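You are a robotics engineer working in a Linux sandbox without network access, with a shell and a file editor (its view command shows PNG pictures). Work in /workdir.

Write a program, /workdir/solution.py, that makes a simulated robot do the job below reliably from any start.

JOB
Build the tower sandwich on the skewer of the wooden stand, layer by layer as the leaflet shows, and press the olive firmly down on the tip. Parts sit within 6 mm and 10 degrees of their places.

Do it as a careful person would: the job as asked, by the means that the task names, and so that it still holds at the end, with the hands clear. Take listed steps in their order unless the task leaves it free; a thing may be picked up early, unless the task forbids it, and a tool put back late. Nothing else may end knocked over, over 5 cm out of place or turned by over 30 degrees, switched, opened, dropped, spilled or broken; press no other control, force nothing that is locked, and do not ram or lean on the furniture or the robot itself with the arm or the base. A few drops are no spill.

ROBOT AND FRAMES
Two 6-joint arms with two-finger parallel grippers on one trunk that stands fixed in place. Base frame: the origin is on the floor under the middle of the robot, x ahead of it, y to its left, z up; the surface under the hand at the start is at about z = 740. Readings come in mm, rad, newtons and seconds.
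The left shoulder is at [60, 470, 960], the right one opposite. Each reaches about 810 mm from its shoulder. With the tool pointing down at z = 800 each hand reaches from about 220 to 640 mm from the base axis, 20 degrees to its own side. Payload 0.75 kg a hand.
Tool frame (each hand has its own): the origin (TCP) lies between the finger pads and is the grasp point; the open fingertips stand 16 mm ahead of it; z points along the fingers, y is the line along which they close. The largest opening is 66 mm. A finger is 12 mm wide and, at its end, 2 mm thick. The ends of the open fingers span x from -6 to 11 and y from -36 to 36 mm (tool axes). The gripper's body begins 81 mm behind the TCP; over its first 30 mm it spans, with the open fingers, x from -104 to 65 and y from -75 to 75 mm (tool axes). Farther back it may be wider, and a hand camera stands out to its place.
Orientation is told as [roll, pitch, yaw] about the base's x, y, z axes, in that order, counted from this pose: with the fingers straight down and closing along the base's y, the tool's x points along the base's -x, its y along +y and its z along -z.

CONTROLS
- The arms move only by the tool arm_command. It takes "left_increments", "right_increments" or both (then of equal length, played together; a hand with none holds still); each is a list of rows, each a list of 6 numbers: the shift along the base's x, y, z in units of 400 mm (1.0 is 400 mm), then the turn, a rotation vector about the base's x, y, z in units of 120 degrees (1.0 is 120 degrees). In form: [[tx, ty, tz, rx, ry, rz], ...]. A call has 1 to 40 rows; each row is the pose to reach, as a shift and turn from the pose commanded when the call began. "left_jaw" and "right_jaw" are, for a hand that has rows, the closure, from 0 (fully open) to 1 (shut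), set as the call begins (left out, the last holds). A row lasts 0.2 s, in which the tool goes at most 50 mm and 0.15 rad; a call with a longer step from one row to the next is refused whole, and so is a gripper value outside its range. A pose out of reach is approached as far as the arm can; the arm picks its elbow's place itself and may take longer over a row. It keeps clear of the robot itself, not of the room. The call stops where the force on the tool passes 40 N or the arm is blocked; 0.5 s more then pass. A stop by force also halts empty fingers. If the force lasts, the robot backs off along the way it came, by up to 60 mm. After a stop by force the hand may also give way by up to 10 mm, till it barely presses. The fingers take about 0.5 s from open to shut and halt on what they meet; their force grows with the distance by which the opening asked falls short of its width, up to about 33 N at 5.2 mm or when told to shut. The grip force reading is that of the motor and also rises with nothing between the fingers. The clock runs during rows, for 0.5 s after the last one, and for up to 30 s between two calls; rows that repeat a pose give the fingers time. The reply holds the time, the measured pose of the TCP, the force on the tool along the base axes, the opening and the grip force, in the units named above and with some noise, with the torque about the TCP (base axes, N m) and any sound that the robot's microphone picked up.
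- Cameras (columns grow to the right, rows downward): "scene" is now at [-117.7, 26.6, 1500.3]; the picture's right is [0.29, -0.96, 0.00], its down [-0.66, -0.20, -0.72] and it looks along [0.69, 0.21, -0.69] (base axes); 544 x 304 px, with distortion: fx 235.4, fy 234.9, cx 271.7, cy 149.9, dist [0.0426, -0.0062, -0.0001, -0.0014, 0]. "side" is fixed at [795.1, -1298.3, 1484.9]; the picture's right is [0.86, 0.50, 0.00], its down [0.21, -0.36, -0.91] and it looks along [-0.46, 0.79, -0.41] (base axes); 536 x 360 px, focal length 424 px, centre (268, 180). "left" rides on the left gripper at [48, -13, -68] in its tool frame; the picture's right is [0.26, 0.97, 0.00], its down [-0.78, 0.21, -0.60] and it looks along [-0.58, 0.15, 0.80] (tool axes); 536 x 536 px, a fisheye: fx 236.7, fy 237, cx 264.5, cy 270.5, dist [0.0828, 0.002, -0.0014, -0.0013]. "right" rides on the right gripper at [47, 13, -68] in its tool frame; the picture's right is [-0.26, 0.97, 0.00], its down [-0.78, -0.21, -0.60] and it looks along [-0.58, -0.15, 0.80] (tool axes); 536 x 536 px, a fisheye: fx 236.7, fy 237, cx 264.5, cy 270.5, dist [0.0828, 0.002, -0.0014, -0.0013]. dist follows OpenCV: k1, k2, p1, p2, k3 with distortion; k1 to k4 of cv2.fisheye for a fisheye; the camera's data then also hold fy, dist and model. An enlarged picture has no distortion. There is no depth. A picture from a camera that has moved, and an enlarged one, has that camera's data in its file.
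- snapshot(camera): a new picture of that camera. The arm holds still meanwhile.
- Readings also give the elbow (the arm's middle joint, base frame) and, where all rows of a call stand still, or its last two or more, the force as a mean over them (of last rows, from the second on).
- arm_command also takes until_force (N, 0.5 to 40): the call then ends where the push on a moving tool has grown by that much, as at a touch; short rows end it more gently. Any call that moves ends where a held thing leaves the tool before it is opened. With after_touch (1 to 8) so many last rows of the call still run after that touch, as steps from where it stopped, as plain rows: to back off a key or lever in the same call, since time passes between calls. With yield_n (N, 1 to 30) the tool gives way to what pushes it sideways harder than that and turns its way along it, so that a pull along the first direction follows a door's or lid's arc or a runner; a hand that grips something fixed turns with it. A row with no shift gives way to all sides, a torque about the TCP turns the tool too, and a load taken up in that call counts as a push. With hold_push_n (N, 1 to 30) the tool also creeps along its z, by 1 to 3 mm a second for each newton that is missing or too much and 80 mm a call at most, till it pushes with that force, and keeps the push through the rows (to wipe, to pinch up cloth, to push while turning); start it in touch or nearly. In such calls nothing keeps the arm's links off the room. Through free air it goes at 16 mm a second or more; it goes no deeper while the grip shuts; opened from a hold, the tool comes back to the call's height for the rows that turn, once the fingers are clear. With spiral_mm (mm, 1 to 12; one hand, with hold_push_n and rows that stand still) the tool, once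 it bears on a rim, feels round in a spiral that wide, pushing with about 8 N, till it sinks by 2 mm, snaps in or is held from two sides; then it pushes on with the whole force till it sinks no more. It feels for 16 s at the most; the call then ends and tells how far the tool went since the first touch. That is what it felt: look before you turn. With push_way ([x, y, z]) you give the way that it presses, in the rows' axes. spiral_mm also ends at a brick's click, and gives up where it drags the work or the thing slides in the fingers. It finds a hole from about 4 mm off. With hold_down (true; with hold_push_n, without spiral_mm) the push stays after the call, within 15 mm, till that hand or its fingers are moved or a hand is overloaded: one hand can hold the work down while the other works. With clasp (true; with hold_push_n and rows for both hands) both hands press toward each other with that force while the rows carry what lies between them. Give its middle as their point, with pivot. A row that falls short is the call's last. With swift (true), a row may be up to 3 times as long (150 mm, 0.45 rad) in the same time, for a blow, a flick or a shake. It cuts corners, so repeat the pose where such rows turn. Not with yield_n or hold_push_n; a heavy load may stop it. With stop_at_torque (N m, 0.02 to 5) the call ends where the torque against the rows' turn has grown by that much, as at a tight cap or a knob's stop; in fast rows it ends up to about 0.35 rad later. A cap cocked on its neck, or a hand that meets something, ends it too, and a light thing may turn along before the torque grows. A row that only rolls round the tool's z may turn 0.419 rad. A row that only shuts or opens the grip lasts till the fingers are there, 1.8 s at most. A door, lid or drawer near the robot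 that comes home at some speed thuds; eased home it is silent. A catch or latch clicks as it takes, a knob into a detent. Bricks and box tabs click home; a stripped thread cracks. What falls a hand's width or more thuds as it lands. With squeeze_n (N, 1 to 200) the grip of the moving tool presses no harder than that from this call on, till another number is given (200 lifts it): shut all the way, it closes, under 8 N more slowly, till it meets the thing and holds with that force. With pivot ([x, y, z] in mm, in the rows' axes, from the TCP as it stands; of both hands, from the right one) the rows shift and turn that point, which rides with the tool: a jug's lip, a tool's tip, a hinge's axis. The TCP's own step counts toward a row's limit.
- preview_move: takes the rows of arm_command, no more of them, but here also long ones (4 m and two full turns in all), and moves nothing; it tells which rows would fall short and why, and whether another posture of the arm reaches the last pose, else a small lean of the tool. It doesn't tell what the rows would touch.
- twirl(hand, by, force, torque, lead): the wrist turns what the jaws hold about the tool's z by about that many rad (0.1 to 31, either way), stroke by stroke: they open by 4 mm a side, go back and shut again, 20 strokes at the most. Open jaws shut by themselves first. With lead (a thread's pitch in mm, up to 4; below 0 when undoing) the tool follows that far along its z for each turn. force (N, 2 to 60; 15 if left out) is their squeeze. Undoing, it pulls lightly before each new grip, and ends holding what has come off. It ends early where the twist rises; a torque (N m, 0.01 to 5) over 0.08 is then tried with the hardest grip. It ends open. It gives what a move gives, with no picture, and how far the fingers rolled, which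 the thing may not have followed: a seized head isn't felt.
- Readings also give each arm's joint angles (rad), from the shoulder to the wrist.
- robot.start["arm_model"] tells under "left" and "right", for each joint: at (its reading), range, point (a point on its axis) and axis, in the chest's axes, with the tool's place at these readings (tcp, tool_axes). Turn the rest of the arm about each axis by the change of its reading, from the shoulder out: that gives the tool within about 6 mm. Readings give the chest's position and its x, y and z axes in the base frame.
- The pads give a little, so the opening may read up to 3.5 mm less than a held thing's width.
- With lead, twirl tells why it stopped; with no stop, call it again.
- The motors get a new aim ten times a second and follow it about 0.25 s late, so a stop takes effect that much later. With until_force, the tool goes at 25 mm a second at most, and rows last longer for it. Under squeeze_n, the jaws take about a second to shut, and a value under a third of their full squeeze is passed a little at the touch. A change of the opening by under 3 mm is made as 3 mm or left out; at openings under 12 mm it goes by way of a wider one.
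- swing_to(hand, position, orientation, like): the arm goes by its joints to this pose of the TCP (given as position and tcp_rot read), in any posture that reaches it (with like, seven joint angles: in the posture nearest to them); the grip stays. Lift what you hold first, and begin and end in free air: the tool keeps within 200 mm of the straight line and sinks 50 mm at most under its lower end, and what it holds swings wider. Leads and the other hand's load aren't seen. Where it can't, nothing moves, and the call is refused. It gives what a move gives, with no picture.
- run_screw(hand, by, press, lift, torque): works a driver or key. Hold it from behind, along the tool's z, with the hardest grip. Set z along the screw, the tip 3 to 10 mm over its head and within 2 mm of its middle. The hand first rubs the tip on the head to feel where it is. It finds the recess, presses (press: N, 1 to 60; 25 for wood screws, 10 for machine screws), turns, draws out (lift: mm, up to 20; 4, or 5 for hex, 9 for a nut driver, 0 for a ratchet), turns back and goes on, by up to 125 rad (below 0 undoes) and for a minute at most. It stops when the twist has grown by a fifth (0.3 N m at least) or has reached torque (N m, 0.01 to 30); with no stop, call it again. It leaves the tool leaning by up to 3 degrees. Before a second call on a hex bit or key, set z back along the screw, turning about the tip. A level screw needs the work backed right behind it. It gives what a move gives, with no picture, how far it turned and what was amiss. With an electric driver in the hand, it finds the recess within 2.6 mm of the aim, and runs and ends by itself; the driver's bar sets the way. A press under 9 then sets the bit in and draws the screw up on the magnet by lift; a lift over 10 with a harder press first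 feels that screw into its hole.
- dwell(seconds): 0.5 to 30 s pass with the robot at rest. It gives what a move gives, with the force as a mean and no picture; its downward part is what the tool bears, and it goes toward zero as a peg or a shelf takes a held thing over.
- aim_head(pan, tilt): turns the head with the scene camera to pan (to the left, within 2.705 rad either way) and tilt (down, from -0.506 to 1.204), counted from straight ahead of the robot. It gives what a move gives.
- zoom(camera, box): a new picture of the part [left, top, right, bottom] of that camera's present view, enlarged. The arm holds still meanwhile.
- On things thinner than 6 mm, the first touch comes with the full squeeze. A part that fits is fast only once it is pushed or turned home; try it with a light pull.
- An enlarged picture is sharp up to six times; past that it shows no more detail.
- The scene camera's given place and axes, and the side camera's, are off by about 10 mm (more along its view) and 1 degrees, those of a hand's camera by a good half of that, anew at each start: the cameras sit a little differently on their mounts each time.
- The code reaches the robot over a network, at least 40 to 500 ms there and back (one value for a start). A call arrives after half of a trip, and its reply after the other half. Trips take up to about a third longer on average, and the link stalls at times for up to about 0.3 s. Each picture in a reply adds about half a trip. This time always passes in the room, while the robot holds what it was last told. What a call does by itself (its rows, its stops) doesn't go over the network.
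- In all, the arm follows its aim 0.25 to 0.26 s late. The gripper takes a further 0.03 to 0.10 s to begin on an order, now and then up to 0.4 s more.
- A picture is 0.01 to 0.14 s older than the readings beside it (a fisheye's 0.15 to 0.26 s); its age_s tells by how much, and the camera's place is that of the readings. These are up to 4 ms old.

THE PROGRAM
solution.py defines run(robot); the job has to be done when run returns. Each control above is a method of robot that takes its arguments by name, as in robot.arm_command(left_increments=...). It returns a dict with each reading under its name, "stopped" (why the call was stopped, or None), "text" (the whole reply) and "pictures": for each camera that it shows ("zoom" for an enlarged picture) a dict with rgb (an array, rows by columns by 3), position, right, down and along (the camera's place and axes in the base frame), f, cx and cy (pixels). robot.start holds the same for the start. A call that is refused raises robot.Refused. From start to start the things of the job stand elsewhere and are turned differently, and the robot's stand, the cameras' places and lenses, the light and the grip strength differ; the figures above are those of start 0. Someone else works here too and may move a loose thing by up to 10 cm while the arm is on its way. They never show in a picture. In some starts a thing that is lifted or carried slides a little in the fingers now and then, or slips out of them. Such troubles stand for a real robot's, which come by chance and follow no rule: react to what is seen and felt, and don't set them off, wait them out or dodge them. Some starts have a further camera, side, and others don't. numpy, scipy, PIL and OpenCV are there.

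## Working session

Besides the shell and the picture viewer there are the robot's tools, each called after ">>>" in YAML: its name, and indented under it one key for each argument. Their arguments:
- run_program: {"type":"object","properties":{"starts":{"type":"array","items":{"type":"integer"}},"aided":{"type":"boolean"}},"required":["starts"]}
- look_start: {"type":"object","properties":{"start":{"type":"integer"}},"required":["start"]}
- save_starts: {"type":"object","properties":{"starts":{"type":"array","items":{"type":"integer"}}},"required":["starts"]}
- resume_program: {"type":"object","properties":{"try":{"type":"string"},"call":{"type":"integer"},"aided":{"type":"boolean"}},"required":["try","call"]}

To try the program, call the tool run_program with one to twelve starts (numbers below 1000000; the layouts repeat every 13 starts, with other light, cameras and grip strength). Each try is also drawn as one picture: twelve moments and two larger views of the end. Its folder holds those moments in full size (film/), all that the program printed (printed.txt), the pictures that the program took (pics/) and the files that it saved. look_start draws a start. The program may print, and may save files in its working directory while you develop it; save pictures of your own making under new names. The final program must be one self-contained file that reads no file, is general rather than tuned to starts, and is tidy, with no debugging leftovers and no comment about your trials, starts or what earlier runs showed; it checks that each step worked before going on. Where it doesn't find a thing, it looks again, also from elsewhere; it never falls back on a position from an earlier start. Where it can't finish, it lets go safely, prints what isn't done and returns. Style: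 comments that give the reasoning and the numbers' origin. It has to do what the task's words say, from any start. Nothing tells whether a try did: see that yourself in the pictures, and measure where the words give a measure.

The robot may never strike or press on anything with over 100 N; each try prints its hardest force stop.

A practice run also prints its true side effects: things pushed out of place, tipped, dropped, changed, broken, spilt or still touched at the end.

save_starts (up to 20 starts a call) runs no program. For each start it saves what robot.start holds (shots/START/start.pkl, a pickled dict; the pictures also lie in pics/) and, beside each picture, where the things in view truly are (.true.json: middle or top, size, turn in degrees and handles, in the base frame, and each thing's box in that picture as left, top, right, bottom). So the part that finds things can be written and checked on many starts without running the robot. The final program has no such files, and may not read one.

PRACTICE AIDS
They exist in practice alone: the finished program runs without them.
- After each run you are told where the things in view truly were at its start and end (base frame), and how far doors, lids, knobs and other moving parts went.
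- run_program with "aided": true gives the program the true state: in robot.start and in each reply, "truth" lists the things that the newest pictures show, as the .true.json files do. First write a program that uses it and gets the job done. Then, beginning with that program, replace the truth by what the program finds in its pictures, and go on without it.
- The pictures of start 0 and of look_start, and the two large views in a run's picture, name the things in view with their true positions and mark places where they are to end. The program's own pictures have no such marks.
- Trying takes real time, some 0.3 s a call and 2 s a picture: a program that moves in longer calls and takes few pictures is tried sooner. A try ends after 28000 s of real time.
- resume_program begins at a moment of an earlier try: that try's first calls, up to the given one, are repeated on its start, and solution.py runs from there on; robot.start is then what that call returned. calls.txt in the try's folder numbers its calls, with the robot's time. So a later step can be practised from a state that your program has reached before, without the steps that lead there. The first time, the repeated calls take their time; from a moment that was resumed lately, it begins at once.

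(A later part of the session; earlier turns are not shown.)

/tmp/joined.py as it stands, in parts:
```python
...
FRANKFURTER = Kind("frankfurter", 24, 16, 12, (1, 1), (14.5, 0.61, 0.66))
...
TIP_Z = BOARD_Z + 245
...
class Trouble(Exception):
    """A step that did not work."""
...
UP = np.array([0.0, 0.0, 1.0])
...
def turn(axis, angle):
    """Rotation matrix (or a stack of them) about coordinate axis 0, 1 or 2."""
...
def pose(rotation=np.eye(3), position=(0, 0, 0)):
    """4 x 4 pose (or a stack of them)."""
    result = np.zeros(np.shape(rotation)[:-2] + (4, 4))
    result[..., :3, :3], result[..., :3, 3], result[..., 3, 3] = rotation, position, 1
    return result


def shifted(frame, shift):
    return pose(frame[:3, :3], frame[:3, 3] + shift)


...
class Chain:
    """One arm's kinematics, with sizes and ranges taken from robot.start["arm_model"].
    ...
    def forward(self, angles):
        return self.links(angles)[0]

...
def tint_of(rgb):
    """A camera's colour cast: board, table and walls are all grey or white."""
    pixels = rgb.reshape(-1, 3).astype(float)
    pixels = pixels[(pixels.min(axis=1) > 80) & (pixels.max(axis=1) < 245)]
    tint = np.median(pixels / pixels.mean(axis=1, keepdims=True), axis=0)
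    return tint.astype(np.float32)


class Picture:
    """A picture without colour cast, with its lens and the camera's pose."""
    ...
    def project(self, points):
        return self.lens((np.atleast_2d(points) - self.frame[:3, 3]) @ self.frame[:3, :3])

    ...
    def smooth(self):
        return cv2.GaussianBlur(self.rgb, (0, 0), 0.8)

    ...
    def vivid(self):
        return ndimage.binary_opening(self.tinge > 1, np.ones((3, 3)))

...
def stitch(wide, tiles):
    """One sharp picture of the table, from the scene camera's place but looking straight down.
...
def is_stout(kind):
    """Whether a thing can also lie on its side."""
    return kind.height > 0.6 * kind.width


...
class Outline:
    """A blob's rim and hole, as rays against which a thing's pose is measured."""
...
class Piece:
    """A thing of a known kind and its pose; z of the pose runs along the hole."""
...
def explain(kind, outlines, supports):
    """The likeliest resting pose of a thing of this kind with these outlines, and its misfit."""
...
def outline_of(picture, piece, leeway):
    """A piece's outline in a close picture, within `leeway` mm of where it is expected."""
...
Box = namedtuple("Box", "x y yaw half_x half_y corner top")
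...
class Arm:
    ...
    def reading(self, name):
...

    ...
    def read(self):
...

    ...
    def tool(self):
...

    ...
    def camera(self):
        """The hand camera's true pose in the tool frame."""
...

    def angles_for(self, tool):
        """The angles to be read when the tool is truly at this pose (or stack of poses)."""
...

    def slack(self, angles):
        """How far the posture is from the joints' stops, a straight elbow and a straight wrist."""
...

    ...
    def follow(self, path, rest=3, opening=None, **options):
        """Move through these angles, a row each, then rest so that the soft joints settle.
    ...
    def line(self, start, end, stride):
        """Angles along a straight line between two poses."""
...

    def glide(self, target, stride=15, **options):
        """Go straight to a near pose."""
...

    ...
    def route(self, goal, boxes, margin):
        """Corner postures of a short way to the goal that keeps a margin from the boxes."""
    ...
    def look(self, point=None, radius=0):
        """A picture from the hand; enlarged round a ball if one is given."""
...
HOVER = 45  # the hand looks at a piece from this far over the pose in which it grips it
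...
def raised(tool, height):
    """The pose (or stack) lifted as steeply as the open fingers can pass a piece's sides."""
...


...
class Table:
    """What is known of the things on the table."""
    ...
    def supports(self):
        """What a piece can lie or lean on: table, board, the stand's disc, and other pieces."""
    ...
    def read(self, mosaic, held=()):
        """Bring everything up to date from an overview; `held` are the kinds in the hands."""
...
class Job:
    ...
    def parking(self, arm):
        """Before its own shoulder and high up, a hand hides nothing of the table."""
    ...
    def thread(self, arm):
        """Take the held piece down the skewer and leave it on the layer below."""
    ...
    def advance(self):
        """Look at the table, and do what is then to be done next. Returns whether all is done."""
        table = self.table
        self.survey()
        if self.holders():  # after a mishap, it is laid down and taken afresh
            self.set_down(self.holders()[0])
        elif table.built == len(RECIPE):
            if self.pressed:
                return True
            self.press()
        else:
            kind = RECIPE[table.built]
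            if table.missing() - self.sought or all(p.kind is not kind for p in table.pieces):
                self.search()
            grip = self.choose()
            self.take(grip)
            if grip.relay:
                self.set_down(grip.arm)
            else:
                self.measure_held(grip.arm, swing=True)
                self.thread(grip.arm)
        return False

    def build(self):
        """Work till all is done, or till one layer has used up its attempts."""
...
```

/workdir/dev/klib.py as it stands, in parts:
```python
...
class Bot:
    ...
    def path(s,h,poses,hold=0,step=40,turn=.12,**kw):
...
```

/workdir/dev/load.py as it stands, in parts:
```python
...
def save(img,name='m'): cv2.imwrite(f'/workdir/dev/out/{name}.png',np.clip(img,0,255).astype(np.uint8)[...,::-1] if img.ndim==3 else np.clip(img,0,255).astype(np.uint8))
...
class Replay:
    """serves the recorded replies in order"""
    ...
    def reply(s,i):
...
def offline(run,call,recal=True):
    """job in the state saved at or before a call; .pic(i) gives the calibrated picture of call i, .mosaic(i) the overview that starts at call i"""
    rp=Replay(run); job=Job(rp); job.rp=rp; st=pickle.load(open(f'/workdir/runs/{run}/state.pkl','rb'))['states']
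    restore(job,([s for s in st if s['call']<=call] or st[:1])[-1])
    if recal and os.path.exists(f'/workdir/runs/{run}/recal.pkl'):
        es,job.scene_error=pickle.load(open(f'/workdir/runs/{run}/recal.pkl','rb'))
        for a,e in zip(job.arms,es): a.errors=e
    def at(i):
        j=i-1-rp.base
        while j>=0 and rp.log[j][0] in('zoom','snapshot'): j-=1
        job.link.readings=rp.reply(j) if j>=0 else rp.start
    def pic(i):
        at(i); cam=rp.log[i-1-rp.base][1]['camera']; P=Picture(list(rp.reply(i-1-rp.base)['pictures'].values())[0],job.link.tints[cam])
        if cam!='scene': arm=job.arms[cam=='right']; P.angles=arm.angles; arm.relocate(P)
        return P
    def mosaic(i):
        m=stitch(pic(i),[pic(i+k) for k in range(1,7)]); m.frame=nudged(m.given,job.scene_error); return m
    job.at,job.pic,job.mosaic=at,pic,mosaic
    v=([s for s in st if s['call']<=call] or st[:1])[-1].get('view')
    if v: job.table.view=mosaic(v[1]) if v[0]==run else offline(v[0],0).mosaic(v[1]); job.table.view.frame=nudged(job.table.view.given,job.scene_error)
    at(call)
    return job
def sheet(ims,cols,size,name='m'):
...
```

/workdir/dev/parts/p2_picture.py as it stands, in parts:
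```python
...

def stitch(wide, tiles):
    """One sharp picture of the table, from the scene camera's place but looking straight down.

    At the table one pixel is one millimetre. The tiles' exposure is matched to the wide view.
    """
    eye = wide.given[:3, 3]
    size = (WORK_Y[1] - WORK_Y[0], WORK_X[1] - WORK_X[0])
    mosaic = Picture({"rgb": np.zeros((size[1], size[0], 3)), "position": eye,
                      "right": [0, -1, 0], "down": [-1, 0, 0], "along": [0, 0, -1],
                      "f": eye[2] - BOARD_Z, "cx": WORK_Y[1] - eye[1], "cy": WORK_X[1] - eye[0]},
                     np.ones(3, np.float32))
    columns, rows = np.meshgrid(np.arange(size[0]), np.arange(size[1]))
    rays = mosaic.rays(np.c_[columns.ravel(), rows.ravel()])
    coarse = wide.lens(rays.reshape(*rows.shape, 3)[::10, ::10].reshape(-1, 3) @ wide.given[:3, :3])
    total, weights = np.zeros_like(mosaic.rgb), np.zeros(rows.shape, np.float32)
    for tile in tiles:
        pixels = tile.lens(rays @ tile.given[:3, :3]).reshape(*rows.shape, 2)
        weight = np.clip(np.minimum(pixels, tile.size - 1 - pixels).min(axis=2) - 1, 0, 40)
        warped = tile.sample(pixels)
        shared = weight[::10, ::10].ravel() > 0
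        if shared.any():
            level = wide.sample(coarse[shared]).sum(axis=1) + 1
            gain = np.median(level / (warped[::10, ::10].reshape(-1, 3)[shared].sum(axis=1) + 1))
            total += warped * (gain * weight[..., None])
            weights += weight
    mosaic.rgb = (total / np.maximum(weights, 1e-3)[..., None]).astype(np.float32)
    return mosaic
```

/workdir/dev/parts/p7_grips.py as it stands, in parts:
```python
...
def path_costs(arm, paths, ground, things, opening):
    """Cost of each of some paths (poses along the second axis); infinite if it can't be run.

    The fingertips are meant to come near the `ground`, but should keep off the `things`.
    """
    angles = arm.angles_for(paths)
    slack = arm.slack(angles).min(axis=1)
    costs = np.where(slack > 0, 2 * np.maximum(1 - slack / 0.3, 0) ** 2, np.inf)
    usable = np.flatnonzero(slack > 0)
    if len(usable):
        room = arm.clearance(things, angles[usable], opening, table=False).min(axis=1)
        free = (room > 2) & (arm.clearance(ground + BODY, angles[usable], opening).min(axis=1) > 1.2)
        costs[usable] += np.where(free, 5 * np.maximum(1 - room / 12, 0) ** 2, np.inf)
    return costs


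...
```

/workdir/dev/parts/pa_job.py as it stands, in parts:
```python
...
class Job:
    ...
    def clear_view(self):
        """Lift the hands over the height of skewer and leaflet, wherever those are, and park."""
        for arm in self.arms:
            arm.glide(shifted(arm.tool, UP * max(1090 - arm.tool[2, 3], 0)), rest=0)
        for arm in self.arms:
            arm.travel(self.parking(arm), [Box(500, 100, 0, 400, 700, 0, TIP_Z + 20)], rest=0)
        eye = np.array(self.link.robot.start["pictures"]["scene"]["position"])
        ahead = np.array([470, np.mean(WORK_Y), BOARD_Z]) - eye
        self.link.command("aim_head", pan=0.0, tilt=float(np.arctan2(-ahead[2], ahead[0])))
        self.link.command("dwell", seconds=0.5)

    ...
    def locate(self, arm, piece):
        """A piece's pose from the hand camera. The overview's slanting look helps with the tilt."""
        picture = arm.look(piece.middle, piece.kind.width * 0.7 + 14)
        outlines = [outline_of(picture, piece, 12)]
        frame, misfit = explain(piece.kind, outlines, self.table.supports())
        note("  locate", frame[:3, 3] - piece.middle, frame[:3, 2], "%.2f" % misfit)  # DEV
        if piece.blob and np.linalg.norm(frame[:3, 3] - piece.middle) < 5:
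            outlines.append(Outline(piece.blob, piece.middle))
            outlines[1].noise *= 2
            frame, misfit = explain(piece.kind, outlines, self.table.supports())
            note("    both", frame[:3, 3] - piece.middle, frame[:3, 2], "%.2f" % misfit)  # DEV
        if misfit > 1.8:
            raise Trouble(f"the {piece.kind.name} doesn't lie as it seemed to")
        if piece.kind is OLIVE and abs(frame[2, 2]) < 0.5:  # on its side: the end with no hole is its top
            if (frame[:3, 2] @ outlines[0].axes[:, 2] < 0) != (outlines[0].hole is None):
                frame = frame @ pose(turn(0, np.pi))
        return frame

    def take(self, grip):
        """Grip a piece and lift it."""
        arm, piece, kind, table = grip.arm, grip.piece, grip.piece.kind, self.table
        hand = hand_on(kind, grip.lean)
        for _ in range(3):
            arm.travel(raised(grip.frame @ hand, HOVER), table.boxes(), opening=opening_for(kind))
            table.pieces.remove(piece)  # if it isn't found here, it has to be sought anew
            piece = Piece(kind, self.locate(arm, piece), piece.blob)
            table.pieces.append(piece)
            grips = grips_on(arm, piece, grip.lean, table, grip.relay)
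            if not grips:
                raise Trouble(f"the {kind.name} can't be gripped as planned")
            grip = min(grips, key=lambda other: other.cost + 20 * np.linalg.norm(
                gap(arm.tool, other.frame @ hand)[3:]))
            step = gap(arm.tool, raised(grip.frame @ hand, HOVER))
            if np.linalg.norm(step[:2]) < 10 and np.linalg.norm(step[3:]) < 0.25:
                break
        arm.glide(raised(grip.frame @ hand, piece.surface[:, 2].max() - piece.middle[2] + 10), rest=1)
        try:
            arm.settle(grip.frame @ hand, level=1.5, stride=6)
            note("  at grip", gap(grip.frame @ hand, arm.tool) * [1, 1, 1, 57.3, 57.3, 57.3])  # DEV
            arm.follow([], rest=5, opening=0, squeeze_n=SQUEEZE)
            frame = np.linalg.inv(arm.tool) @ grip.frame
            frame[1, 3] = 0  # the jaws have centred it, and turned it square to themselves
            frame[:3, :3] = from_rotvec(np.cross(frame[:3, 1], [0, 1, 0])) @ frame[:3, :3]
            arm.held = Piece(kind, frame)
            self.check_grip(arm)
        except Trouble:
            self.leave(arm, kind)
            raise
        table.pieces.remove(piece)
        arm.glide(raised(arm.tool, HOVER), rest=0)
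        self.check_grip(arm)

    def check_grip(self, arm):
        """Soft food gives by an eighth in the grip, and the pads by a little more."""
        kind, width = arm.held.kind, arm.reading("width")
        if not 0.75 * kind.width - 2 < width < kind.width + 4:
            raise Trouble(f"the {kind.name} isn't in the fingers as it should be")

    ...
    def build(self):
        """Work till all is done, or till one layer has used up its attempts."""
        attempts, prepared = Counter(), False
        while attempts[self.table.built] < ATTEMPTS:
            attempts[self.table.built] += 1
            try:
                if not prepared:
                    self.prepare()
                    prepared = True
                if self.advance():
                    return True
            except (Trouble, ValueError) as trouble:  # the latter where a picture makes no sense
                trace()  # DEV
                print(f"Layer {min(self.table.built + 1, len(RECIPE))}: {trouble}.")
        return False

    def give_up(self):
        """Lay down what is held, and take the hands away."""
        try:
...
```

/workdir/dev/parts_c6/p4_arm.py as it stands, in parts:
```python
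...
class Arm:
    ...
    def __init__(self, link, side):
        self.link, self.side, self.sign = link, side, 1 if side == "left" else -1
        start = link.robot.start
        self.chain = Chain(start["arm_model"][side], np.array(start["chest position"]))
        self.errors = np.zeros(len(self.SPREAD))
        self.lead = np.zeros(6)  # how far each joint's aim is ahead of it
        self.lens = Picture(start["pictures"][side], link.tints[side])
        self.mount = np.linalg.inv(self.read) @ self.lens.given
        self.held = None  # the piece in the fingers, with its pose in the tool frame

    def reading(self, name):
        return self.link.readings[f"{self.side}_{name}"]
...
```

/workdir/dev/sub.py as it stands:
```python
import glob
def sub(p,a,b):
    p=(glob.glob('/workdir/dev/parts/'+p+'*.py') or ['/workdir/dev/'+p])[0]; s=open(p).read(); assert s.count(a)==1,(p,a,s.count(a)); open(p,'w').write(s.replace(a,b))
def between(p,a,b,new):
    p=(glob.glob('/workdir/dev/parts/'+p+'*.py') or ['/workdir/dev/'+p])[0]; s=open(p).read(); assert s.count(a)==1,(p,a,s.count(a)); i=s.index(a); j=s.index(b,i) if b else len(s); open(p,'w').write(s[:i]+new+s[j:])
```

View /workdir/dev/out/m.png

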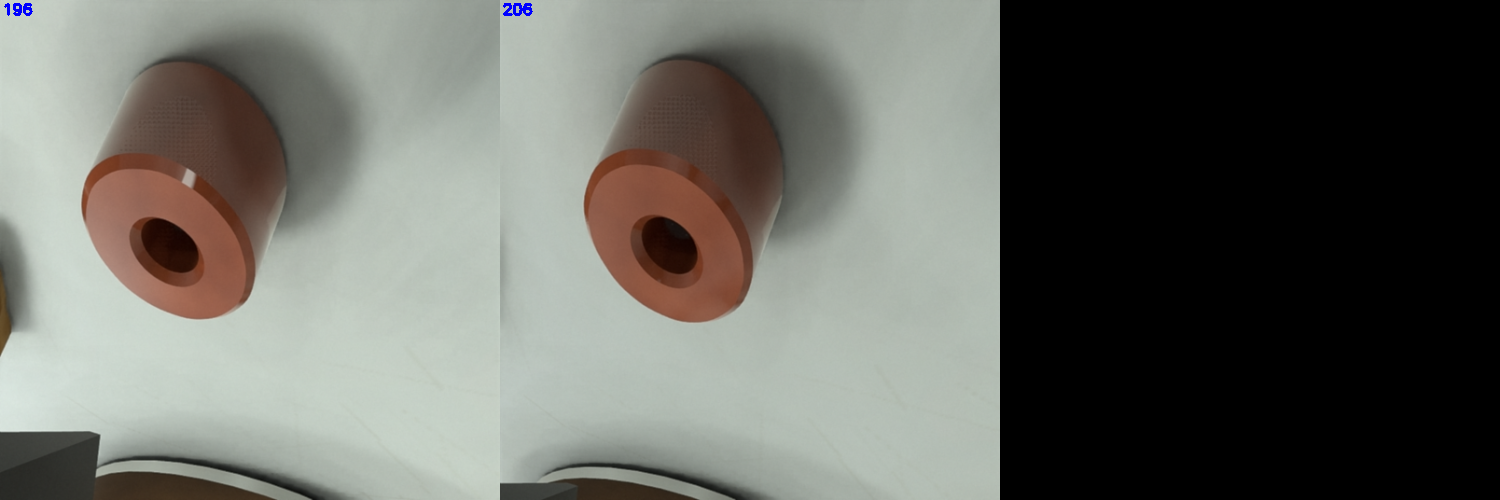

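```bash
cd /workdir && for s in 27 28 30 32 34; do echo == $s; grep -E "agreeing|table|board|^ *[0-9]+ \[" runs/023_start$s/log.txt | head -9| cut -c1-200; done; cat > dev/t40.py <<'E'
exec(open('/workdir/dev/load.py').read())
job=offline('023_start30',194)
m=job.mosaic(188); save(m.rgb,'a')
px=m.project([339,169,760])[0].astype(int); c=lambda a:a[px[1]-35:px[1]+35,px[0]-35:px[0]+35]
sheet([c(m.rgb),c(m.rgb*m.vivid[...,None])],2,500)
E
python3 dev/t40.py
```

```text
== 27
  13 table 0 [395.27 110.  ] 99.7 19 []
  70 table 0 [378.96 117.3 ] 98.7 19 []
  70 agreeing 76 52
 130 table 0 [378.7  117.25] 98.2 19 []
 130 agreeing 154 115
 130 board [453.05  88.38  -0.   159.5  438.5    0.   752.  ] [[778.76  60.42  -0.09 110.   220.     0.   800.  ]]
 130 [ -0.2  -7.2  -7.3 -13.1  29.5  -4.3  -0.1  -0.9  -0.6  -3.    0.5   0.7  -2.1  -0.7  -3.   -0.7   2.8 -15.2  -7.6   6.4   2.6]
 130 [-21.9   5.8   7.6  51.1  32.6  34.1   4.1  -4.    2.5  -7.    0.4  -1.1  -0.6   1.6   0.9  -0.9   6.7  -0.1   4.3   4.    4. ]
 137 table 0 [378.67 117.3 ] 98.2 19 []
== 28
  13 table 0 [434.3   77.75] 89.2 19 []
  70 table 0 [445.36  94.85] 90.2 19 []
  70 agreeing 71 66
 131 table 0 [445.91  94.9 ] 90.2 19 []
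 131 agreeing 155 148
 131 board [453.91  94.52   0.02 160.   438.5    0.   752.  ] [[795.79 138.26   0.06 110.   220.     0.   800.  ]]
 131 [ 23.3   2.    5.9 -36.8  40.  -40.1   0.2  -7.9   8.6  -1.3   0.2   2.1  -1.    1.2   0.7   1.2   1.9  12.4  -0.    6.4  -1.8]
 131 [-10.3  -0.8   0.7  71.2 -22.6  28.5   0.2  -0.8  -0.7  -0.6  -0.8  -2.8  -0.3   3.2  -1.4  -4.3  -0.1   7.3   6.    2.6   4.2]
 138 table 0 [445.91  94.9 ] 90.2 19 []
== 30
  13 table 0 [442.35  33.86] 88.7 19 []
  70 table 0 [439.49  47.73] 89.7 19 []
  70 agreeing 69 34
 134 table 0 [439.27  47.57] 89.2 19 []
 134 agreeing 148 81
 134 board [448.27  47.03  -0.   159.   438.5    0.   752.  ] [[787.9    4.69   0.   110.   220.     0.   800.  ]]
 134 [ -6.5  -5.7   3.1  67.4  23.2 -10.9   1.4  -4.3   9.6  -0.2   0.4  -1.8  -1.6   2.8  -7.1   1.7   4.7  15.    6.6   5.3   3.7]
 134 [  5.7  -8.4  -3.3  18.3 -45.   15.2  -1.5  -1.9   3.   -8.5  -0.3   1.1   0.    0.5  -3.5   0.9  -1.1  -9.   -6.4 -12.7  -8.7]
 141 table 0 [439.27  47.58] 89.2 19 []
== 32
  13 table 0 [457.88  -9.21] 64.7 19 []
  71 table 0 [452.92   1.24] 65.7 19 []
  71 agreeing 73 59
 133 table 0 [452.78   1.06] 65.2 19 []
 133 agreeing 168 137
 133 board [504.72  44.37   0.03 159.   439.     0.   752.  ] [[847.42  58.72  -0.13 110.   220.     0.   800.  ]]
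 133 [-12.1   5.3  -6.   65.4  18.8  51.8   2.   -2.7   5.9   2.9   0.6  -2.7  -2.1   3.    6.9   2.5   4.8  15.7  -6.9   3.5   6.5]
 133 [ 23.9  -1.6   6.9 -54.1 -47.6 -13.9  -0.6  -2.9   2.8 -13.6  -0.3   2.2   0.2  -3.9  -4.2   1.3  -0.1  17.6  -7.1   4.3   1.3]
 140 table 0 [452.79   1.04] 65.2 19 []
== 34
  13 table 0 [441.47  96.14] 166.7 19 []
  70 table 0 [443.23  90.91] 165.7 19 []
  70 agreeing 78 54
 130 table 0 [443.45  91.35] 165.7 19 []
 130 agreeing 167 125
 130 board [499.26  78.51  -0.01 160.   439.     0.   752.  ] [[835.57  13.84   0.11 110.   220.     0.   800.  ]]
 130 [ -0.   -0.3   3.1 -35.2 -39.6 -47.6   1.3   1.3   9.1  -7.7  -0.4   2.4  -1.8  -3.4  -2.6  -2.4  -3.4   1.3 -15.3   2.9  -0.9]
 130 [-22.9  -3.4  -2.2  37.9  27.5  14.7  -3.3  -1.7   1.9  -4.9   0.3  -2.2   0.1   1.    0.6  -5.9   5.2  -1.1   6.1   3.    5.8]
 137 table 0 [443.45  91.35] 165.7 19 []
```

View /workdir/dev/out/m.png

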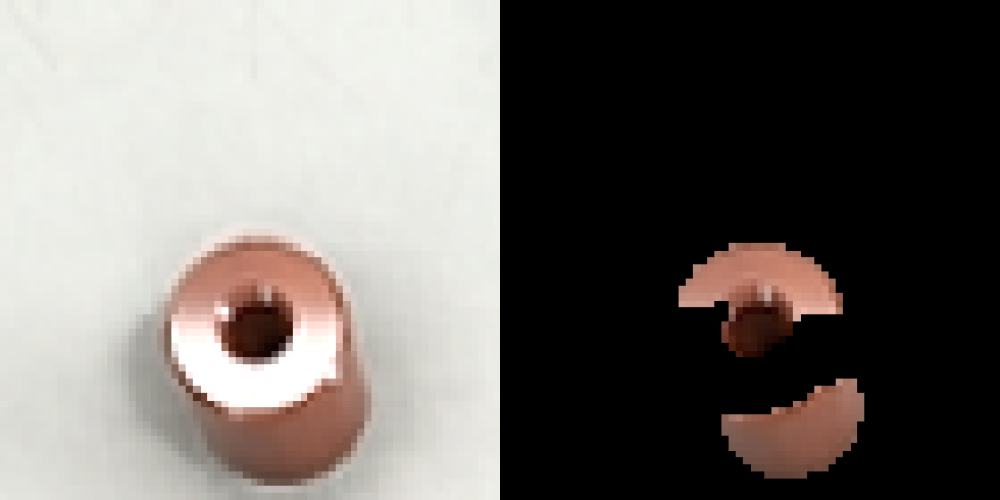

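View /workdir/dev/out/a.png

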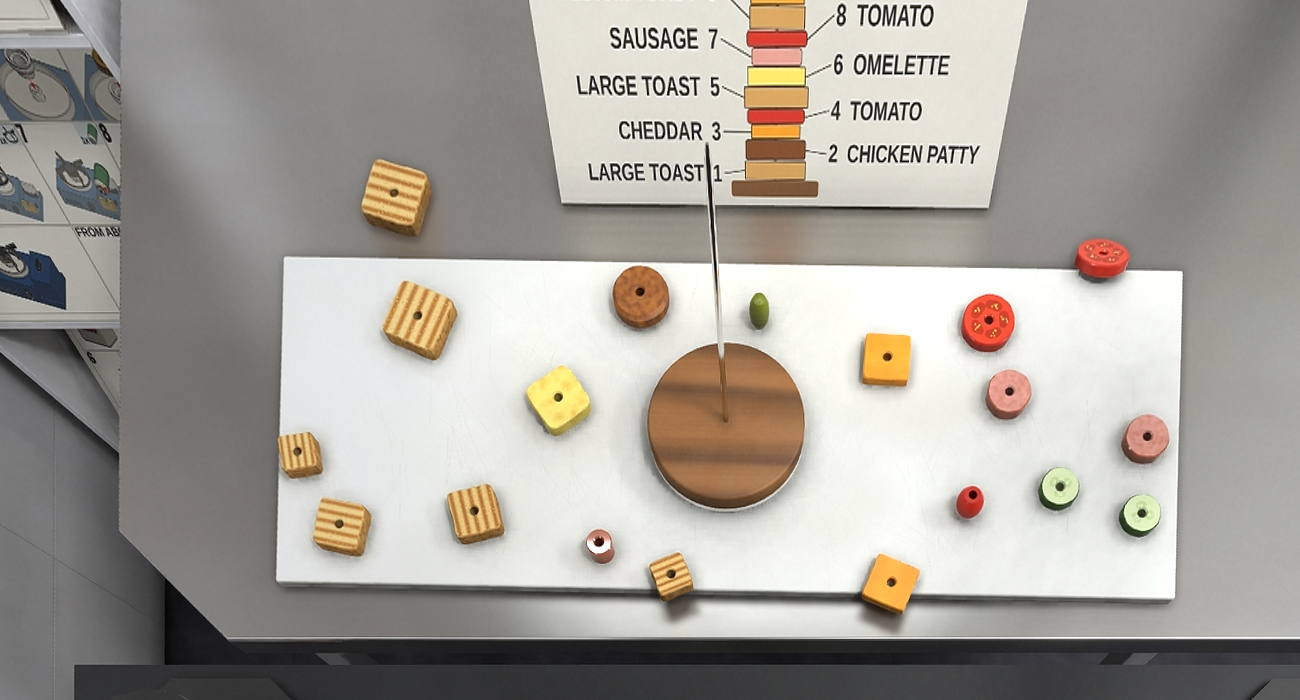

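```bash
cd /workdir && cat > dev/t43.py <<'E'
# glare in the first overviews of all runs
exec(open('/workdir/dev/load.py').read())
def note(*a): pass
ims=[]
for run in sorted(os.listdir('/workdir/runs')):
    if run<'016' or not os.path.exists(f'/workdir/runs/{run}/state.pkl'): continue
    try:
        rp=Replay(run)
        if rp.base or len(rp.log)<20: continue
        i=next(i for i,l in enumerate(rp.log) if l[0]=='snapshot' and l[1]['camera']=='scene')
        tint=tint_of(rp.start['pictures']['scene']['rgb'])
        ps=[Picture(list(rp.reply(i+k)['pictures'].values())[0],tint) for k in range(7)]
    except Exception as e: print(run,e); continue
    m=stitch(ps[0],ps[1:]); np.save(f'/tmp/mos_{run}.npy',m.rgb.astype(np.float16))
    g=ndimage.binary_opening(m.smooth.mean(axis=2)>1.04*m.white,np.ones((3,3)))
    lab,n=ndimage.label(g); near=ndimage.binary_dilation(m.vivid,iterations=3)
    hits=[(int((lab==k).sum()),np.array(ndimage.center_of_mass(lab==k)).astype(int)) for k in np.unique(lab[near]) if k]
    print(run,'white %.0f'%m.white,'n',n,'total',g.sum(),[(a,tuple(map(int,c))) for a,c in hits if a>20][:6])
    for a,c in [h for h in hits if h[0]>20][:3]: ims.append(np.pad(m.rgb,((40,40),(40,40),(0,0)))[c[0]:c[0]+80,c[1]:c[1]+80])
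if ims: sheet(ims[:40],8,180)
E
python3 dev/t43.py
```

```text
016_start3 white 221 n 22 total 30270 [(25452, (323, 960))]
017_start130 white 242 n 57 total 6768 []
017_start135 white 232 n 12 total 34802 [(118, (538, 882))]
017_start140 white 227 n 39 total 32555 []
018_start130 white 242 n 61 total 7414 []
018_start135 white 232 n 14 total 35363 [(132, (538, 882))]
018_start140 white 227 n 34 total 32901 [(29067, (405, 921))]
019_start1 white 220 n 13 total 24636 [(23608, (384, 921)), (26, (550, 926))]
019_start13 white 241 n 10 total 1345 []
019_start18 white 247 n 0 total 0 []
019_start23 white 238 n 22 total 32017 [(31144, (407, 921))]
020_start11 white 243 n 7 total 20251 [(20088, (377, 906))]
020_start2 white 222 n 8 total 22921 [(14519, (301, 932))]
020_start4 white 236 n 38 total 19325 [(103, (559, 588))]
020_start8 white 260 n 31 total 15680 []
021_start1 white 220 n 15 total 24617 [(23588, (383, 921)), (33, (550, 926))]
021_start12 white 233 n 27 total 11426 [(5769, (267, 941))]
021_start6 white 249 n 25 total 20183 []
021_start7 white 222 n 22 total 21275 []
021_start9 white 234 n 18 total 35670 [(34156, (394, 907))]
022_start15 white 226 n 10 total 31204 [(30622, (383, 910)), (43, (531, 610))]
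022_start16 white 232 n 12 total 6541 []
022_start17 white 235 n 32 total 13429 [(6910, (303, 921)), (130, (550, 595))]
022_start24 white 221 n 23 total 19415 [(14027, (317, 927))]
022_start26 white 205 n 38 total 23818 []
023_start27 white 244 n 34 total 18404 []
023_start28 white 217 n 33 total 26330 [(15184, (338, 938)), (80, (558, 628))]
023_start30 white 232 n 29 total 31390 [(19008, (304, 927)), (106, (547, 598))]
023_start32 white 225 n 15 total 9427 []
023_start34 white 249 n 8 total 52398 [(51914, (372, 936))]
023_start37 [Errno 2] No such file or directory: '/workdir/runs/023_start37/rec.stream'
```

View /workdir/dev/out/m.png

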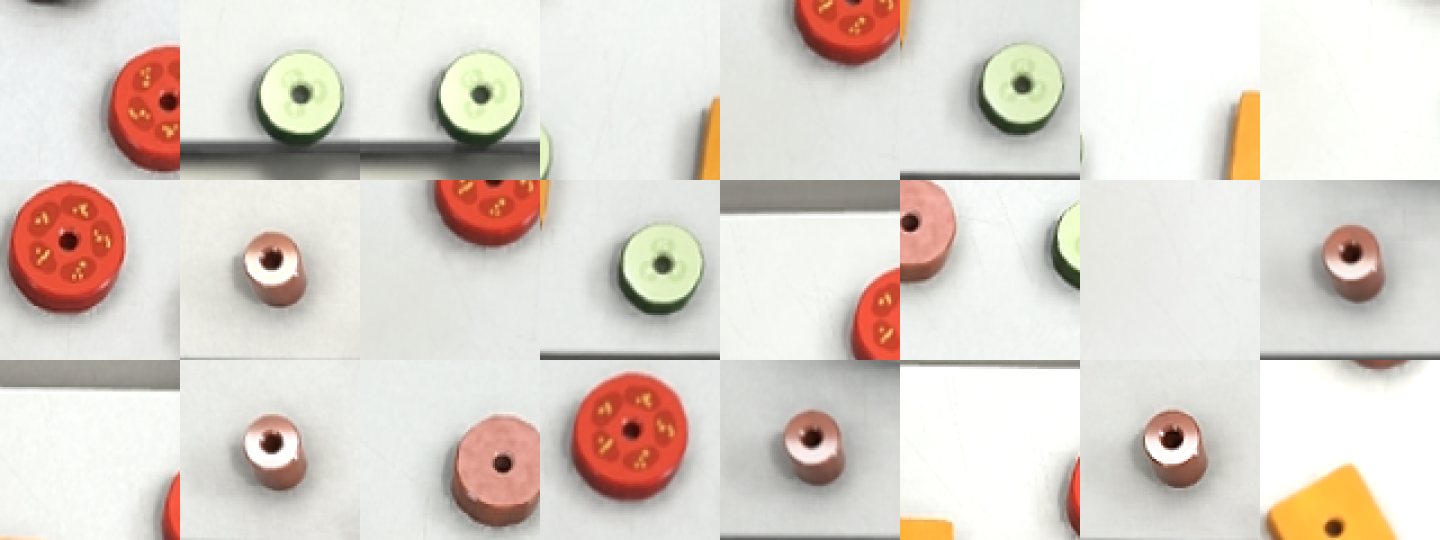

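```bash
cd /workdir && cat > dev/t44.py <<'E'
exec(open('/workdir/dev/load.py').read())
def note(*a): pass
def bridged(m):
    vivid=ndimage.binary_opening(m.tinge > 1, np.ones((3, 3)))
    value=np.uint8(m.smooth.max(axis=2).clip(0,510)/2)
    gaps=cv2.morphologyEx(np.uint8(vivid),cv2.MORPH_CLOSE,cv2.getStructuringElement(cv2.MORPH_ELLIPSE,(21,21)))>0
    return vivid,vivid|(gaps&((value>cv2.medianBlur(value,81))|(m.tinge>0.5)))
ims=[]
for f in sorted(glob.glob('/tmp/mos_*.npy')):
    m=Picture(dict(rgb=np.zeros((2,2,3)),position=[0,0,0],right=[1,0,0],down=[0,1,0],along=[0,0,1],f=1,cx=0,cy=0),np.ones(3,np.float32)); m.rgb=np.load(f).astype(np.float32)
    t=time.time(); v,b=bridged(m); t=time.time()-t
    add=ndimage.binary_fill_holes(b)&~ndimage.binary_fill_holes(v); add[:230]=0; add[:,:130]=0; add[:,1230:]=0
    lab,n=ndimage.label(ndimage.binary_dilation(add,iterations=6))
    hits=[(int((add&(lab==k)).sum()),np.array(ndimage.center_of_mass(lab==k)).astype(int)) for k in range(1,n+1)]
    hits=[h for h in hits if h[0]>30]
    print(f,'%.2f'%t,[(a,tuple(map(int,c))) for a,c in hits])
    for a,c in hits[:2]:
        im=m.rgb.copy(); im[add]=im[add]*0.5+[0,0,127]
        ims.append(np.pad(im,((40,40),(40,40),(0,0)))[c[0]:c[0]+80,c[1]:c[1]+80])
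sheet(ims[:40],8,180)
E
python3 dev/t44.py
```

```text
/tmp/mos_016_start3.npy 0.11 [(61, (355, 673))]
/tmp/mos_017_start130.npy 0.09 [(52, (283, 642))]
/tmp/mos_017_start135.npy 0.11 [(64, (339, 604))]
/tmp/mos_017_start140.npy 0.11 [(82, (329, 574)), (63, (342, 535))]
/tmp/mos_018_start130.npy 0.08 [(53, (283, 641))]
/tmp/mos_018_start135.npy 0.09 [(63, (339, 604))]
/tmp/mos_018_start140.npy 0.10 [(90, (329, 574)), (66, (342, 535))]
/tmp/mos_019_start1.npy 0.09 [(45, (422, 641))]
/tmp/mos_019_start13.npy 0.10 [(58, (262, 623))]
/tmp/mos_019_start18.npy 0.10 [(68, (350, 612)), (86, (557, 904))]
/tmp/mos_019_start23.npy 0.12 [(101, (334, 570)), (65, (348, 531))]
/tmp/mos_020_start11.npy 0.10 [(64, (386, 692))]
/tmp/mos_020_start2.npy 0.10 [(70, (322, 653)), (104, (523, 616))]
/tmp/mos_020_start4.npy 0.09 [(80, (367, 707)), (134, (557, 591))]
/tmp/mos_020_start8.npy 0.11 [(63, (345, 659))]
/tmp/mos_021_start1.npy 0.10 [(50, (421, 641))]
/tmp/mos_021_start12.npy 0.09 [(64, (353, 754))]
/tmp/mos_021_start6.npy 0.11 [(69, (332, 779))]
/tmp/mos_021_start7.npy 0.09 [(71, (335, 664))]
/tmp/mos_021_start9.npy 0.10 [(177, (303, 628))]
/tmp/mos_022_start15.npy 0.10 [(78, (327, 648)), (150, (528, 612))]
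/tmp/mos_022_start16.npy 0.10 [(65, (332, 649))]
/tmp/mos_022_start17.npy 0.09 [(70, (358, 715)), (125, (549, 597))]
/tmp/mos_022_start24.npy 0.09 [(73, (399, 688))]
/tmp/mos_022_start26.npy 0.08 [(47, (301, 642))]
/tmp/mos_023_start27.npy 0.08 [(51, (403, 631)), (157, (533, 937))]
/tmp/mos_023_start28.npy 0.12 [(70, (363, 670)), (132, (557, 631))]
/tmp/mos_023_start30.npy 0.09 [(76, (350, 721)), (167, (545, 600))]
/tmp/mos_023_start32.npy 0.10 [(61, (338, 770))]
/tmp/mos_023_start34.npy 0.09 [(62, (356, 649))]
```

View /workdir/dev/out/m.png

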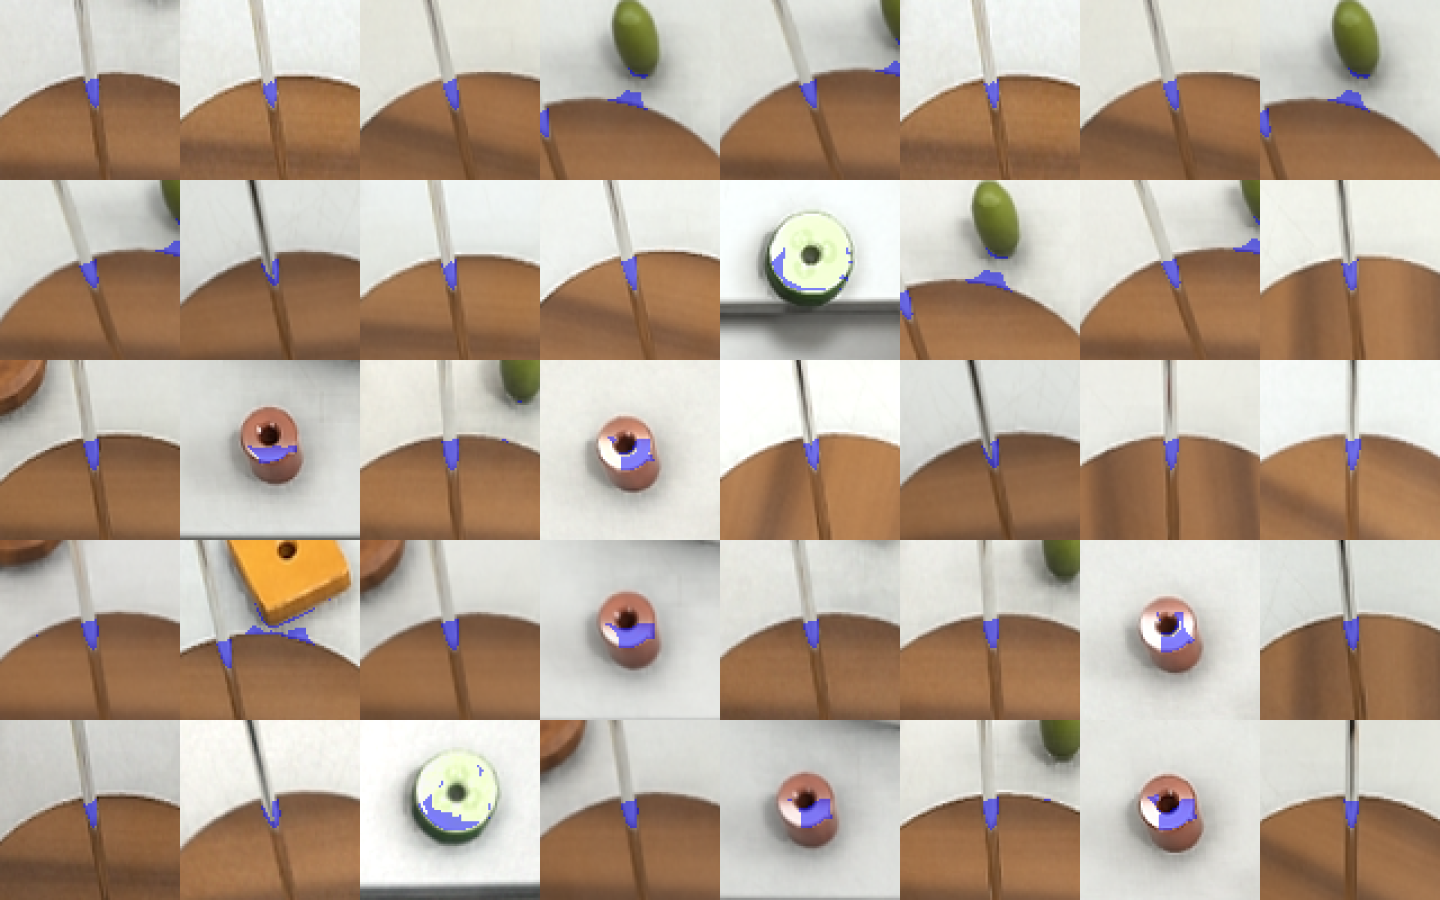

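```bash
cd /workdir && cat > /tmp/e.py <<'E'
exec(open('/workdir/dev/sub.py').read())
sub('p2','''def stitch(wide, tiles):''','''def glare_in(mosaic):
    """Where a lamp whitens a glossy top, and so would cut a piece in two. Unlike the shaded gap
    between two pieces, such a gap in the colour is as bright as any part of the board nearby."""
    disc = cv2.getStructuringElement(cv2.MORPH_ELLIPSE, (21, 21))
    gaps = cv2.morphologyEx(np.uint8(mosaic.vivid), cv2.MORPH_CLOSE, disc) > 0
    value = np.uint8(mosaic.smooth.max(axis=2).clip(0, 510) / 2)
    board = ndimage.maximum_filter(cv2.medianBlur(value, 41), 101)
    return gaps & ((value >= board) | (mosaic.tinge > 0.6))


def stitch(wide, tiles):''')
sub('p2','''astype(np.float32)
    return mosaic''','''astype(np.float32)
    mosaic.vivid = mosaic.vivid | glare_in(mosaic)
    return mosaic''')
sub('pa','''            arm.glide(shifted(arm.tool, UP * max(1090 - arm.tool[2, 3], 0)), rest=0)
''','''            way_up = arm.line(arm.tool, shifted(arm.tool, UP * max(1090 - arm.tool[2, 3], 0)), 15)
            arm.follow(way_up[arm.slack(way_up) > 0.05], rest=0)  # as far as it reaches
''')
between('pa','''        picture = arm.look(piece.middle, piece.kind.width * 0.7 + 14)''','''        if misfit > 1.8:''','''        for _ in range(3):
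            picture = arm.look(piece.middle, piece.kind.width * 0.7 + 14)
            outlines = [outline_of(picture, piece, 12)]
            frame, misfit = explain(piece.kind, outlines, self.table.supports())
            note("  locate", frame[:3, 3] - piece.middle, frame[:3, 2], "%.2f" % misfit)  # DEV
            if np.linalg.norm(frame[:3, 3] - piece.middle) < 6:
                break
            piece = Piece(piece.kind, frame)  # so far off, its outline may have been cut short
        if piece.blob:
            outlines.append(Outline(piece.blob, piece.middle))
            outlines[1].noise *= 2
            frame, misfit = explain(piece.kind, outlines, self.table.supports())
            note("    both", frame[:3, 3] - piece.middle, frame[:3, 2], "%.2f" % misfit)  # DEV
''')
sub('pa','''                frame = frame @ pose(turn(0, np.pi))
        return frame
''','''                frame = frame @ pose(turn(0, np.pi))
        return Piece(piece.kind, frame, piece.blob)
''')
sub('pa','piece = Piece(kind, self.locate(arm, piece), piece.blob)','piece = self.locate(arm, piece)')
sub('pa','''"""A piece's pose from the hand camera. The overview's''','''"""The piece as the hand camera sees it. The overview's''')
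sub('pa','''            self.check_grip(arm)
        except Trouble:''','''            self.check_grip(arm, grip.relay)
        except Trouble:''')
sub('pa','''        arm.glide(raised(arm.tool, HOVER), rest=0)
        self.check_grip(arm)
''','''        arm.glide(raised(arm.tool, HOVER), rest=0)
        self.check_grip(arm, grip.relay)
''')
between('pa','    def check_grip(self, arm):','''            raise Trouble(f"the {kind.name} isn't in the fingers''','''    def check_grip(self, arm, relay=False):
        """Soft food gives by an eighth in the grip, and the pads by a little more."""
        kind, width = arm.held.kind, arm.reading("width")
        sizes = [kind.width] + [kind.height] * (relay and is_stout(kind))
        if not 0.75 * min(sizes) - 2 < width < max(sizes) + 4:
''')
# retries come from another side
sub('p4','''        self.held = None  # the piece in the fingers, with its pose in the tool frame
''','''        self.held = None  # the piece in the fingers, with its pose in the tool frame
        self.mishaps = []  # the tool's poses in which a step of the present layer has failed
''')
sub('p7','''    usable = np.flatnonzero(slack > 0)
''','''    for mishap in arm.mishaps:  # from another side, glare and background are different
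        near = np.linalg.norm(paths[..., :3, 3] - mishap[:3, 3], axis=-1) < 60
        alike = np.linalg.norm(paths[..., :3, :3] - mishap[:3, :3], axis=(-2, -1)) < 0.8
        costs += 2 * np.any(near & alike, axis=1)
    usable = np.flatnonzero(slack > 0)
''')
sub('pa','''            attempts[self.table.built] += 1
''','''            attempts[self.table.built] += 1
            if attempts[self.table.built] == 1:
                for arm in self.arms:
                    arm.mishaps = []
''')
sub('pa','''{trouble}.")
        return False
''','''{trouble}.")
                for arm in self.arms:
                    arm.mishaps.append(arm.tool)
        return False
''')
s=open('/workdir/dev/t44.py').read()
s=s[:s.index('    value=np.uint8')]+"    return vivid,vivid|glare_in(m)\n"+s[s.index('ims=[]'):]
open('/workdir/dev/t44.py','w').write(s)
E
python3 /tmp/e.py; python3 dev/t44.py | cut -c10-; sed -n '/def build/,/return False/p' dev/parts/pa_job.py
```

```text
016_start3.npy 0.13 []
017_start130.npy 0.12 []
017_start135.npy 0.12 []
017_start140.npy 0.13 []
018_start130.npy 0.12 []
018_start135.npy 0.12 []
018_start140.npy 0.12 []
019_start1.npy 0.11 []
019_start13.npy 0.12 []
019_start18.npy 0.11 [(83, (557, 904))]
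019_start23.npy 0.12 [(32, (335, 570))]
020_start11.npy 0.11 []
020_start2.npy 0.12 [(104, (523, 616))]
020_start4.npy 0.13 [(125, (557, 591))]
020_start8.npy 0.13 []
021_start1.npy 0.12 []
021_start12.npy 0.12 []
021_start6.npy 0.11 []
021_start7.npy 0.13 []
021_start9.npy 0.11 [(47, (299, 636))]
022_start15.npy 0.12 [(143, (528, 612))]
022_start16.npy 0.11 []
022_start17.npy 0.12 [(110, (549, 597))]
022_start24.npy 0.12 []
022_start26.npy 0.12 []
023_start27.npy 0.12 [(96, (533, 938))]
023_start28.npy 0.12 [(121, (557, 631))]
023_start30.npy 0.11 [(166, (545, 600))]
023_start32.npy 0.12 []
023_start34.npy 0.11 []
    def build(self):
        """Work till all is done, or till one layer has used up its attempts."""
        attempts, prepared = Counter(), False
        while attempts[self.table.built] < ATTEMPTS:
            attempts[self.table.built] += 1
            if attempts[self.table.built] == 1:
                for arm in self.arms:
                    arm.mishaps = []
            try:
                if not prepared:
                    self.prepare()
                    prepared = True
                if self.advance():
                    return True
            except (Trouble, ValueError) as trouble:  # the latter where a picture makes no sense
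                trace()  # DEV
                print(f"Layer {min(self.table.built + 1, len(RECIPE))}: {trouble}.")
                for arm in self.arms:
                    arm.mishaps.append(arm.tool)
        return False
```

```bash
cd /workdir && cat > /tmp/e.py <<'E'
exec(open('/workdir/dev/sub.py').read())
sub('pa','''            if attempts[self.table.built] == 1:
                for arm in self.arms:
                    arm.mishaps = []
''','')
sub('pa','''                self.thread(grip.arm)
''','''                self.thread(grip.arm)
                for arm in self.arms:
                    arm.mishaps = []
''')
sub('p2','return gaps & ((value >= board) | (mosaic.tinge > 0.6))','return ndimage.binary_opening(gaps & ((value >= board) | (mosaic.tinge > 0.6)), np.ones((3, 3)))')
E
python3 /tmp/e.py; python3 dev/t44.py | cut -c10- | grep "("; cat > dev/t45.py <<'E'
exec(open('/workdir/dev/load.py').read())
_n=note
def note(*a): pass
for run in ['019_start18','019_start23','020_start2','020_start4','021_start9','022_start15','022_start17','023_start27','023_start28','023_start30']:
    job=offline(run,0); st=pickle.load(open(f'/workdir/runs/{run}/state.pkl','rb'))['states'][0]
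    i=next(i for i in range(st['call'],st['call']+9) if job.rp.log[i][0]=='snapshot')+1
    m=job.mosaic(i); t=Table(); t.read(m)
    old=job.table.pieces
    print(run,len(t.pieces),t.stand-job.table.stand)
    for p in t.pieces:
        q=min([q for q in old if q.kind is p.kind],key=lambda q:np.linalg.norm(q.middle-p.middle))
        if np.linalg.norm(q.middle-p.middle)>1 or p.kind is FRANKFURTER: print('   ',p,'%.2f'%p.tilt,'was',q,'%.2f'%q.tilt)
# the lift at the start
for s in [37]+list(range(200,219))+list(range(13)):
    class R: start=pickle.load(open(f'/workdir/shots/{s}/start.pkl','rb')); Refused=Exception
    job=Job(R); out=[]
    for arm in job.arms:
        w=arm.line(arm.tool, shifted(arm.tool, UP * max(1090 - arm.tool[2, 3], 0)), 15); w=w[arm.slack(w)>0.05]
        T=arm.chain.forward(w[-1]); job.link.readings=r=dict(job.link.readings)
        r[arm.side+'_position']=T[:3,3]; a=np.array(r[arm.side+'_joint angles']); a[Chain.READINGS]=(w[-1]-arm.chain.zero)*arm.chain.sign; r[arm.side+'_joint angles']=a
        way=arm.route(arm.angles_for(job.parking(arm)),[Box(500, 100, 0, 400, 700, 0, TIP_Z + 20)],20)
        out.append("%.0f"%T[2,3])
    print(s,*out,end=' | ')
E
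python3 dev/t45.py
```

```text
019_start18.npy 0.12 [(83, (557, 904))]
019_start23.npy 0.13 [(31, (335, 570))]
020_start2.npy 0.14 [(97, (523, 616))]
020_start4.npy 0.14 [(123, (557, 591))]
021_start9.npy 0.12 [(47, (299, 636))]
022_start15.npy 0.13 [(127, (528, 612))]
022_start17.npy 0.13 [(100, (549, 597))]
023_start27.npy 0.14 [(91, (533, 938))]
023_start28.npy 0.14 [(121, (557, 631))]
023_start30.npy 0.13 [(147, (545, 600))]
019_start18 19 [0.01 0.01]
    cucumber at (315, -137, 756) 0.00 was cucumber at (321, -139, 756) 0.00
    frankfurter at (286, -1, 752) 1.57 was frankfurter at (286, -1, 752) 1.57
019_start23 19 [-0.03 -0.01]
    frankfurter at (293, 63, 752) 1.57 was frankfurter at (293, 63, 752) 1.57
020_start2 19 [-0.    0.02]
    frankfurter at (330, 143, 760) 0.00 was frankfurter at (330, 143, 760) 0.00
    cheddar at (293, -50, 755) 0.39 was cheddar at (295, -50, 751) 0.29
020_start4 19 [-0.01 -0.01]Traceback (most recent call last):
  File "/workdir/dev/t45.py", line 11, in <module>
    q=min([q for q in old if q.kind is p.kind],key=lambda q:np.linalg.norm(q.middle-p.middle))
ValueError: min() iterable argument is empty
```

```bash
cd /workdir && sed -i 's/if q.kind is p.kind\],key/if q.kind is p.kind] or old,key/; s/^for run in \[.019_start18.,.019_start23.,.020_start2.,/for run in [/' dev/t45.py && python3 dev/t45.py
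```

```text
020_start4 19 [-0.01 -0.01]
    frankfurter at (322, 166, 764) 1.57 was small toast at (297, 99, 758) 0.00
021_start9 19 [ 0.01 -0.  ]
    frankfurter at (352, 530, 760) 0.00 was frankfurter at (352, 530, 760) 0.00
022_start15 19 [-0. -0.]
    frankfurter at (330, 140, 764) 1.57 was frankfurter at (340, 146, 764) 1.57
022_start17 19 [-0.03 -0.  ]
    frankfurter at (310, 161, 764) 1.57 was small toast at (297, 99, 758) 0.00
023_start27 19 [-0.02  0.05]
    frankfurter at (307, 301, 760) 0.00 was frankfurter at (306, 301, 760) 0.00
023_start28 19 [ 0. -0.]
    frankfurter at (329, 139, 764) 1.57 was frankfurter at (329, 141, 764) 1.57
023_start30 19 [ 0.   -0.01]
    frankfurter at (324, 165, 764) 1.57 was frankfurter at (339, 169, 764) 1.57
37 1063 1090 | 200 1090 1090 | 201 1090 1090 | 202 1090 1090 | 203 1090 1090 | 204 1090 1090 | 205 1090 1090 | 206 1050 1094 | 207 1090 1090 | 208 1090 1090 | 209 1092 1090 | 210 1090 1090 | 211 1090 1090 | 212 1076 1090 | 213 1090 1090 | 214 1090 1090 | 215 1090 1090 | 216 1090 1093 | 217 1090 1090 | 218 1090 1090 | 0 1090 1090 | 1 1090 1090 | 2 1090 1090 | 3 1090 1090 | 4 1076 1090 | 5 1090 1090 | 6 1090 1090 | 7 1090 1090 | 8 1090 1090 | 9 1090 1090 | 10 1090 1090 | 11 1090 1100 | 12 1090 1090 | 
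```

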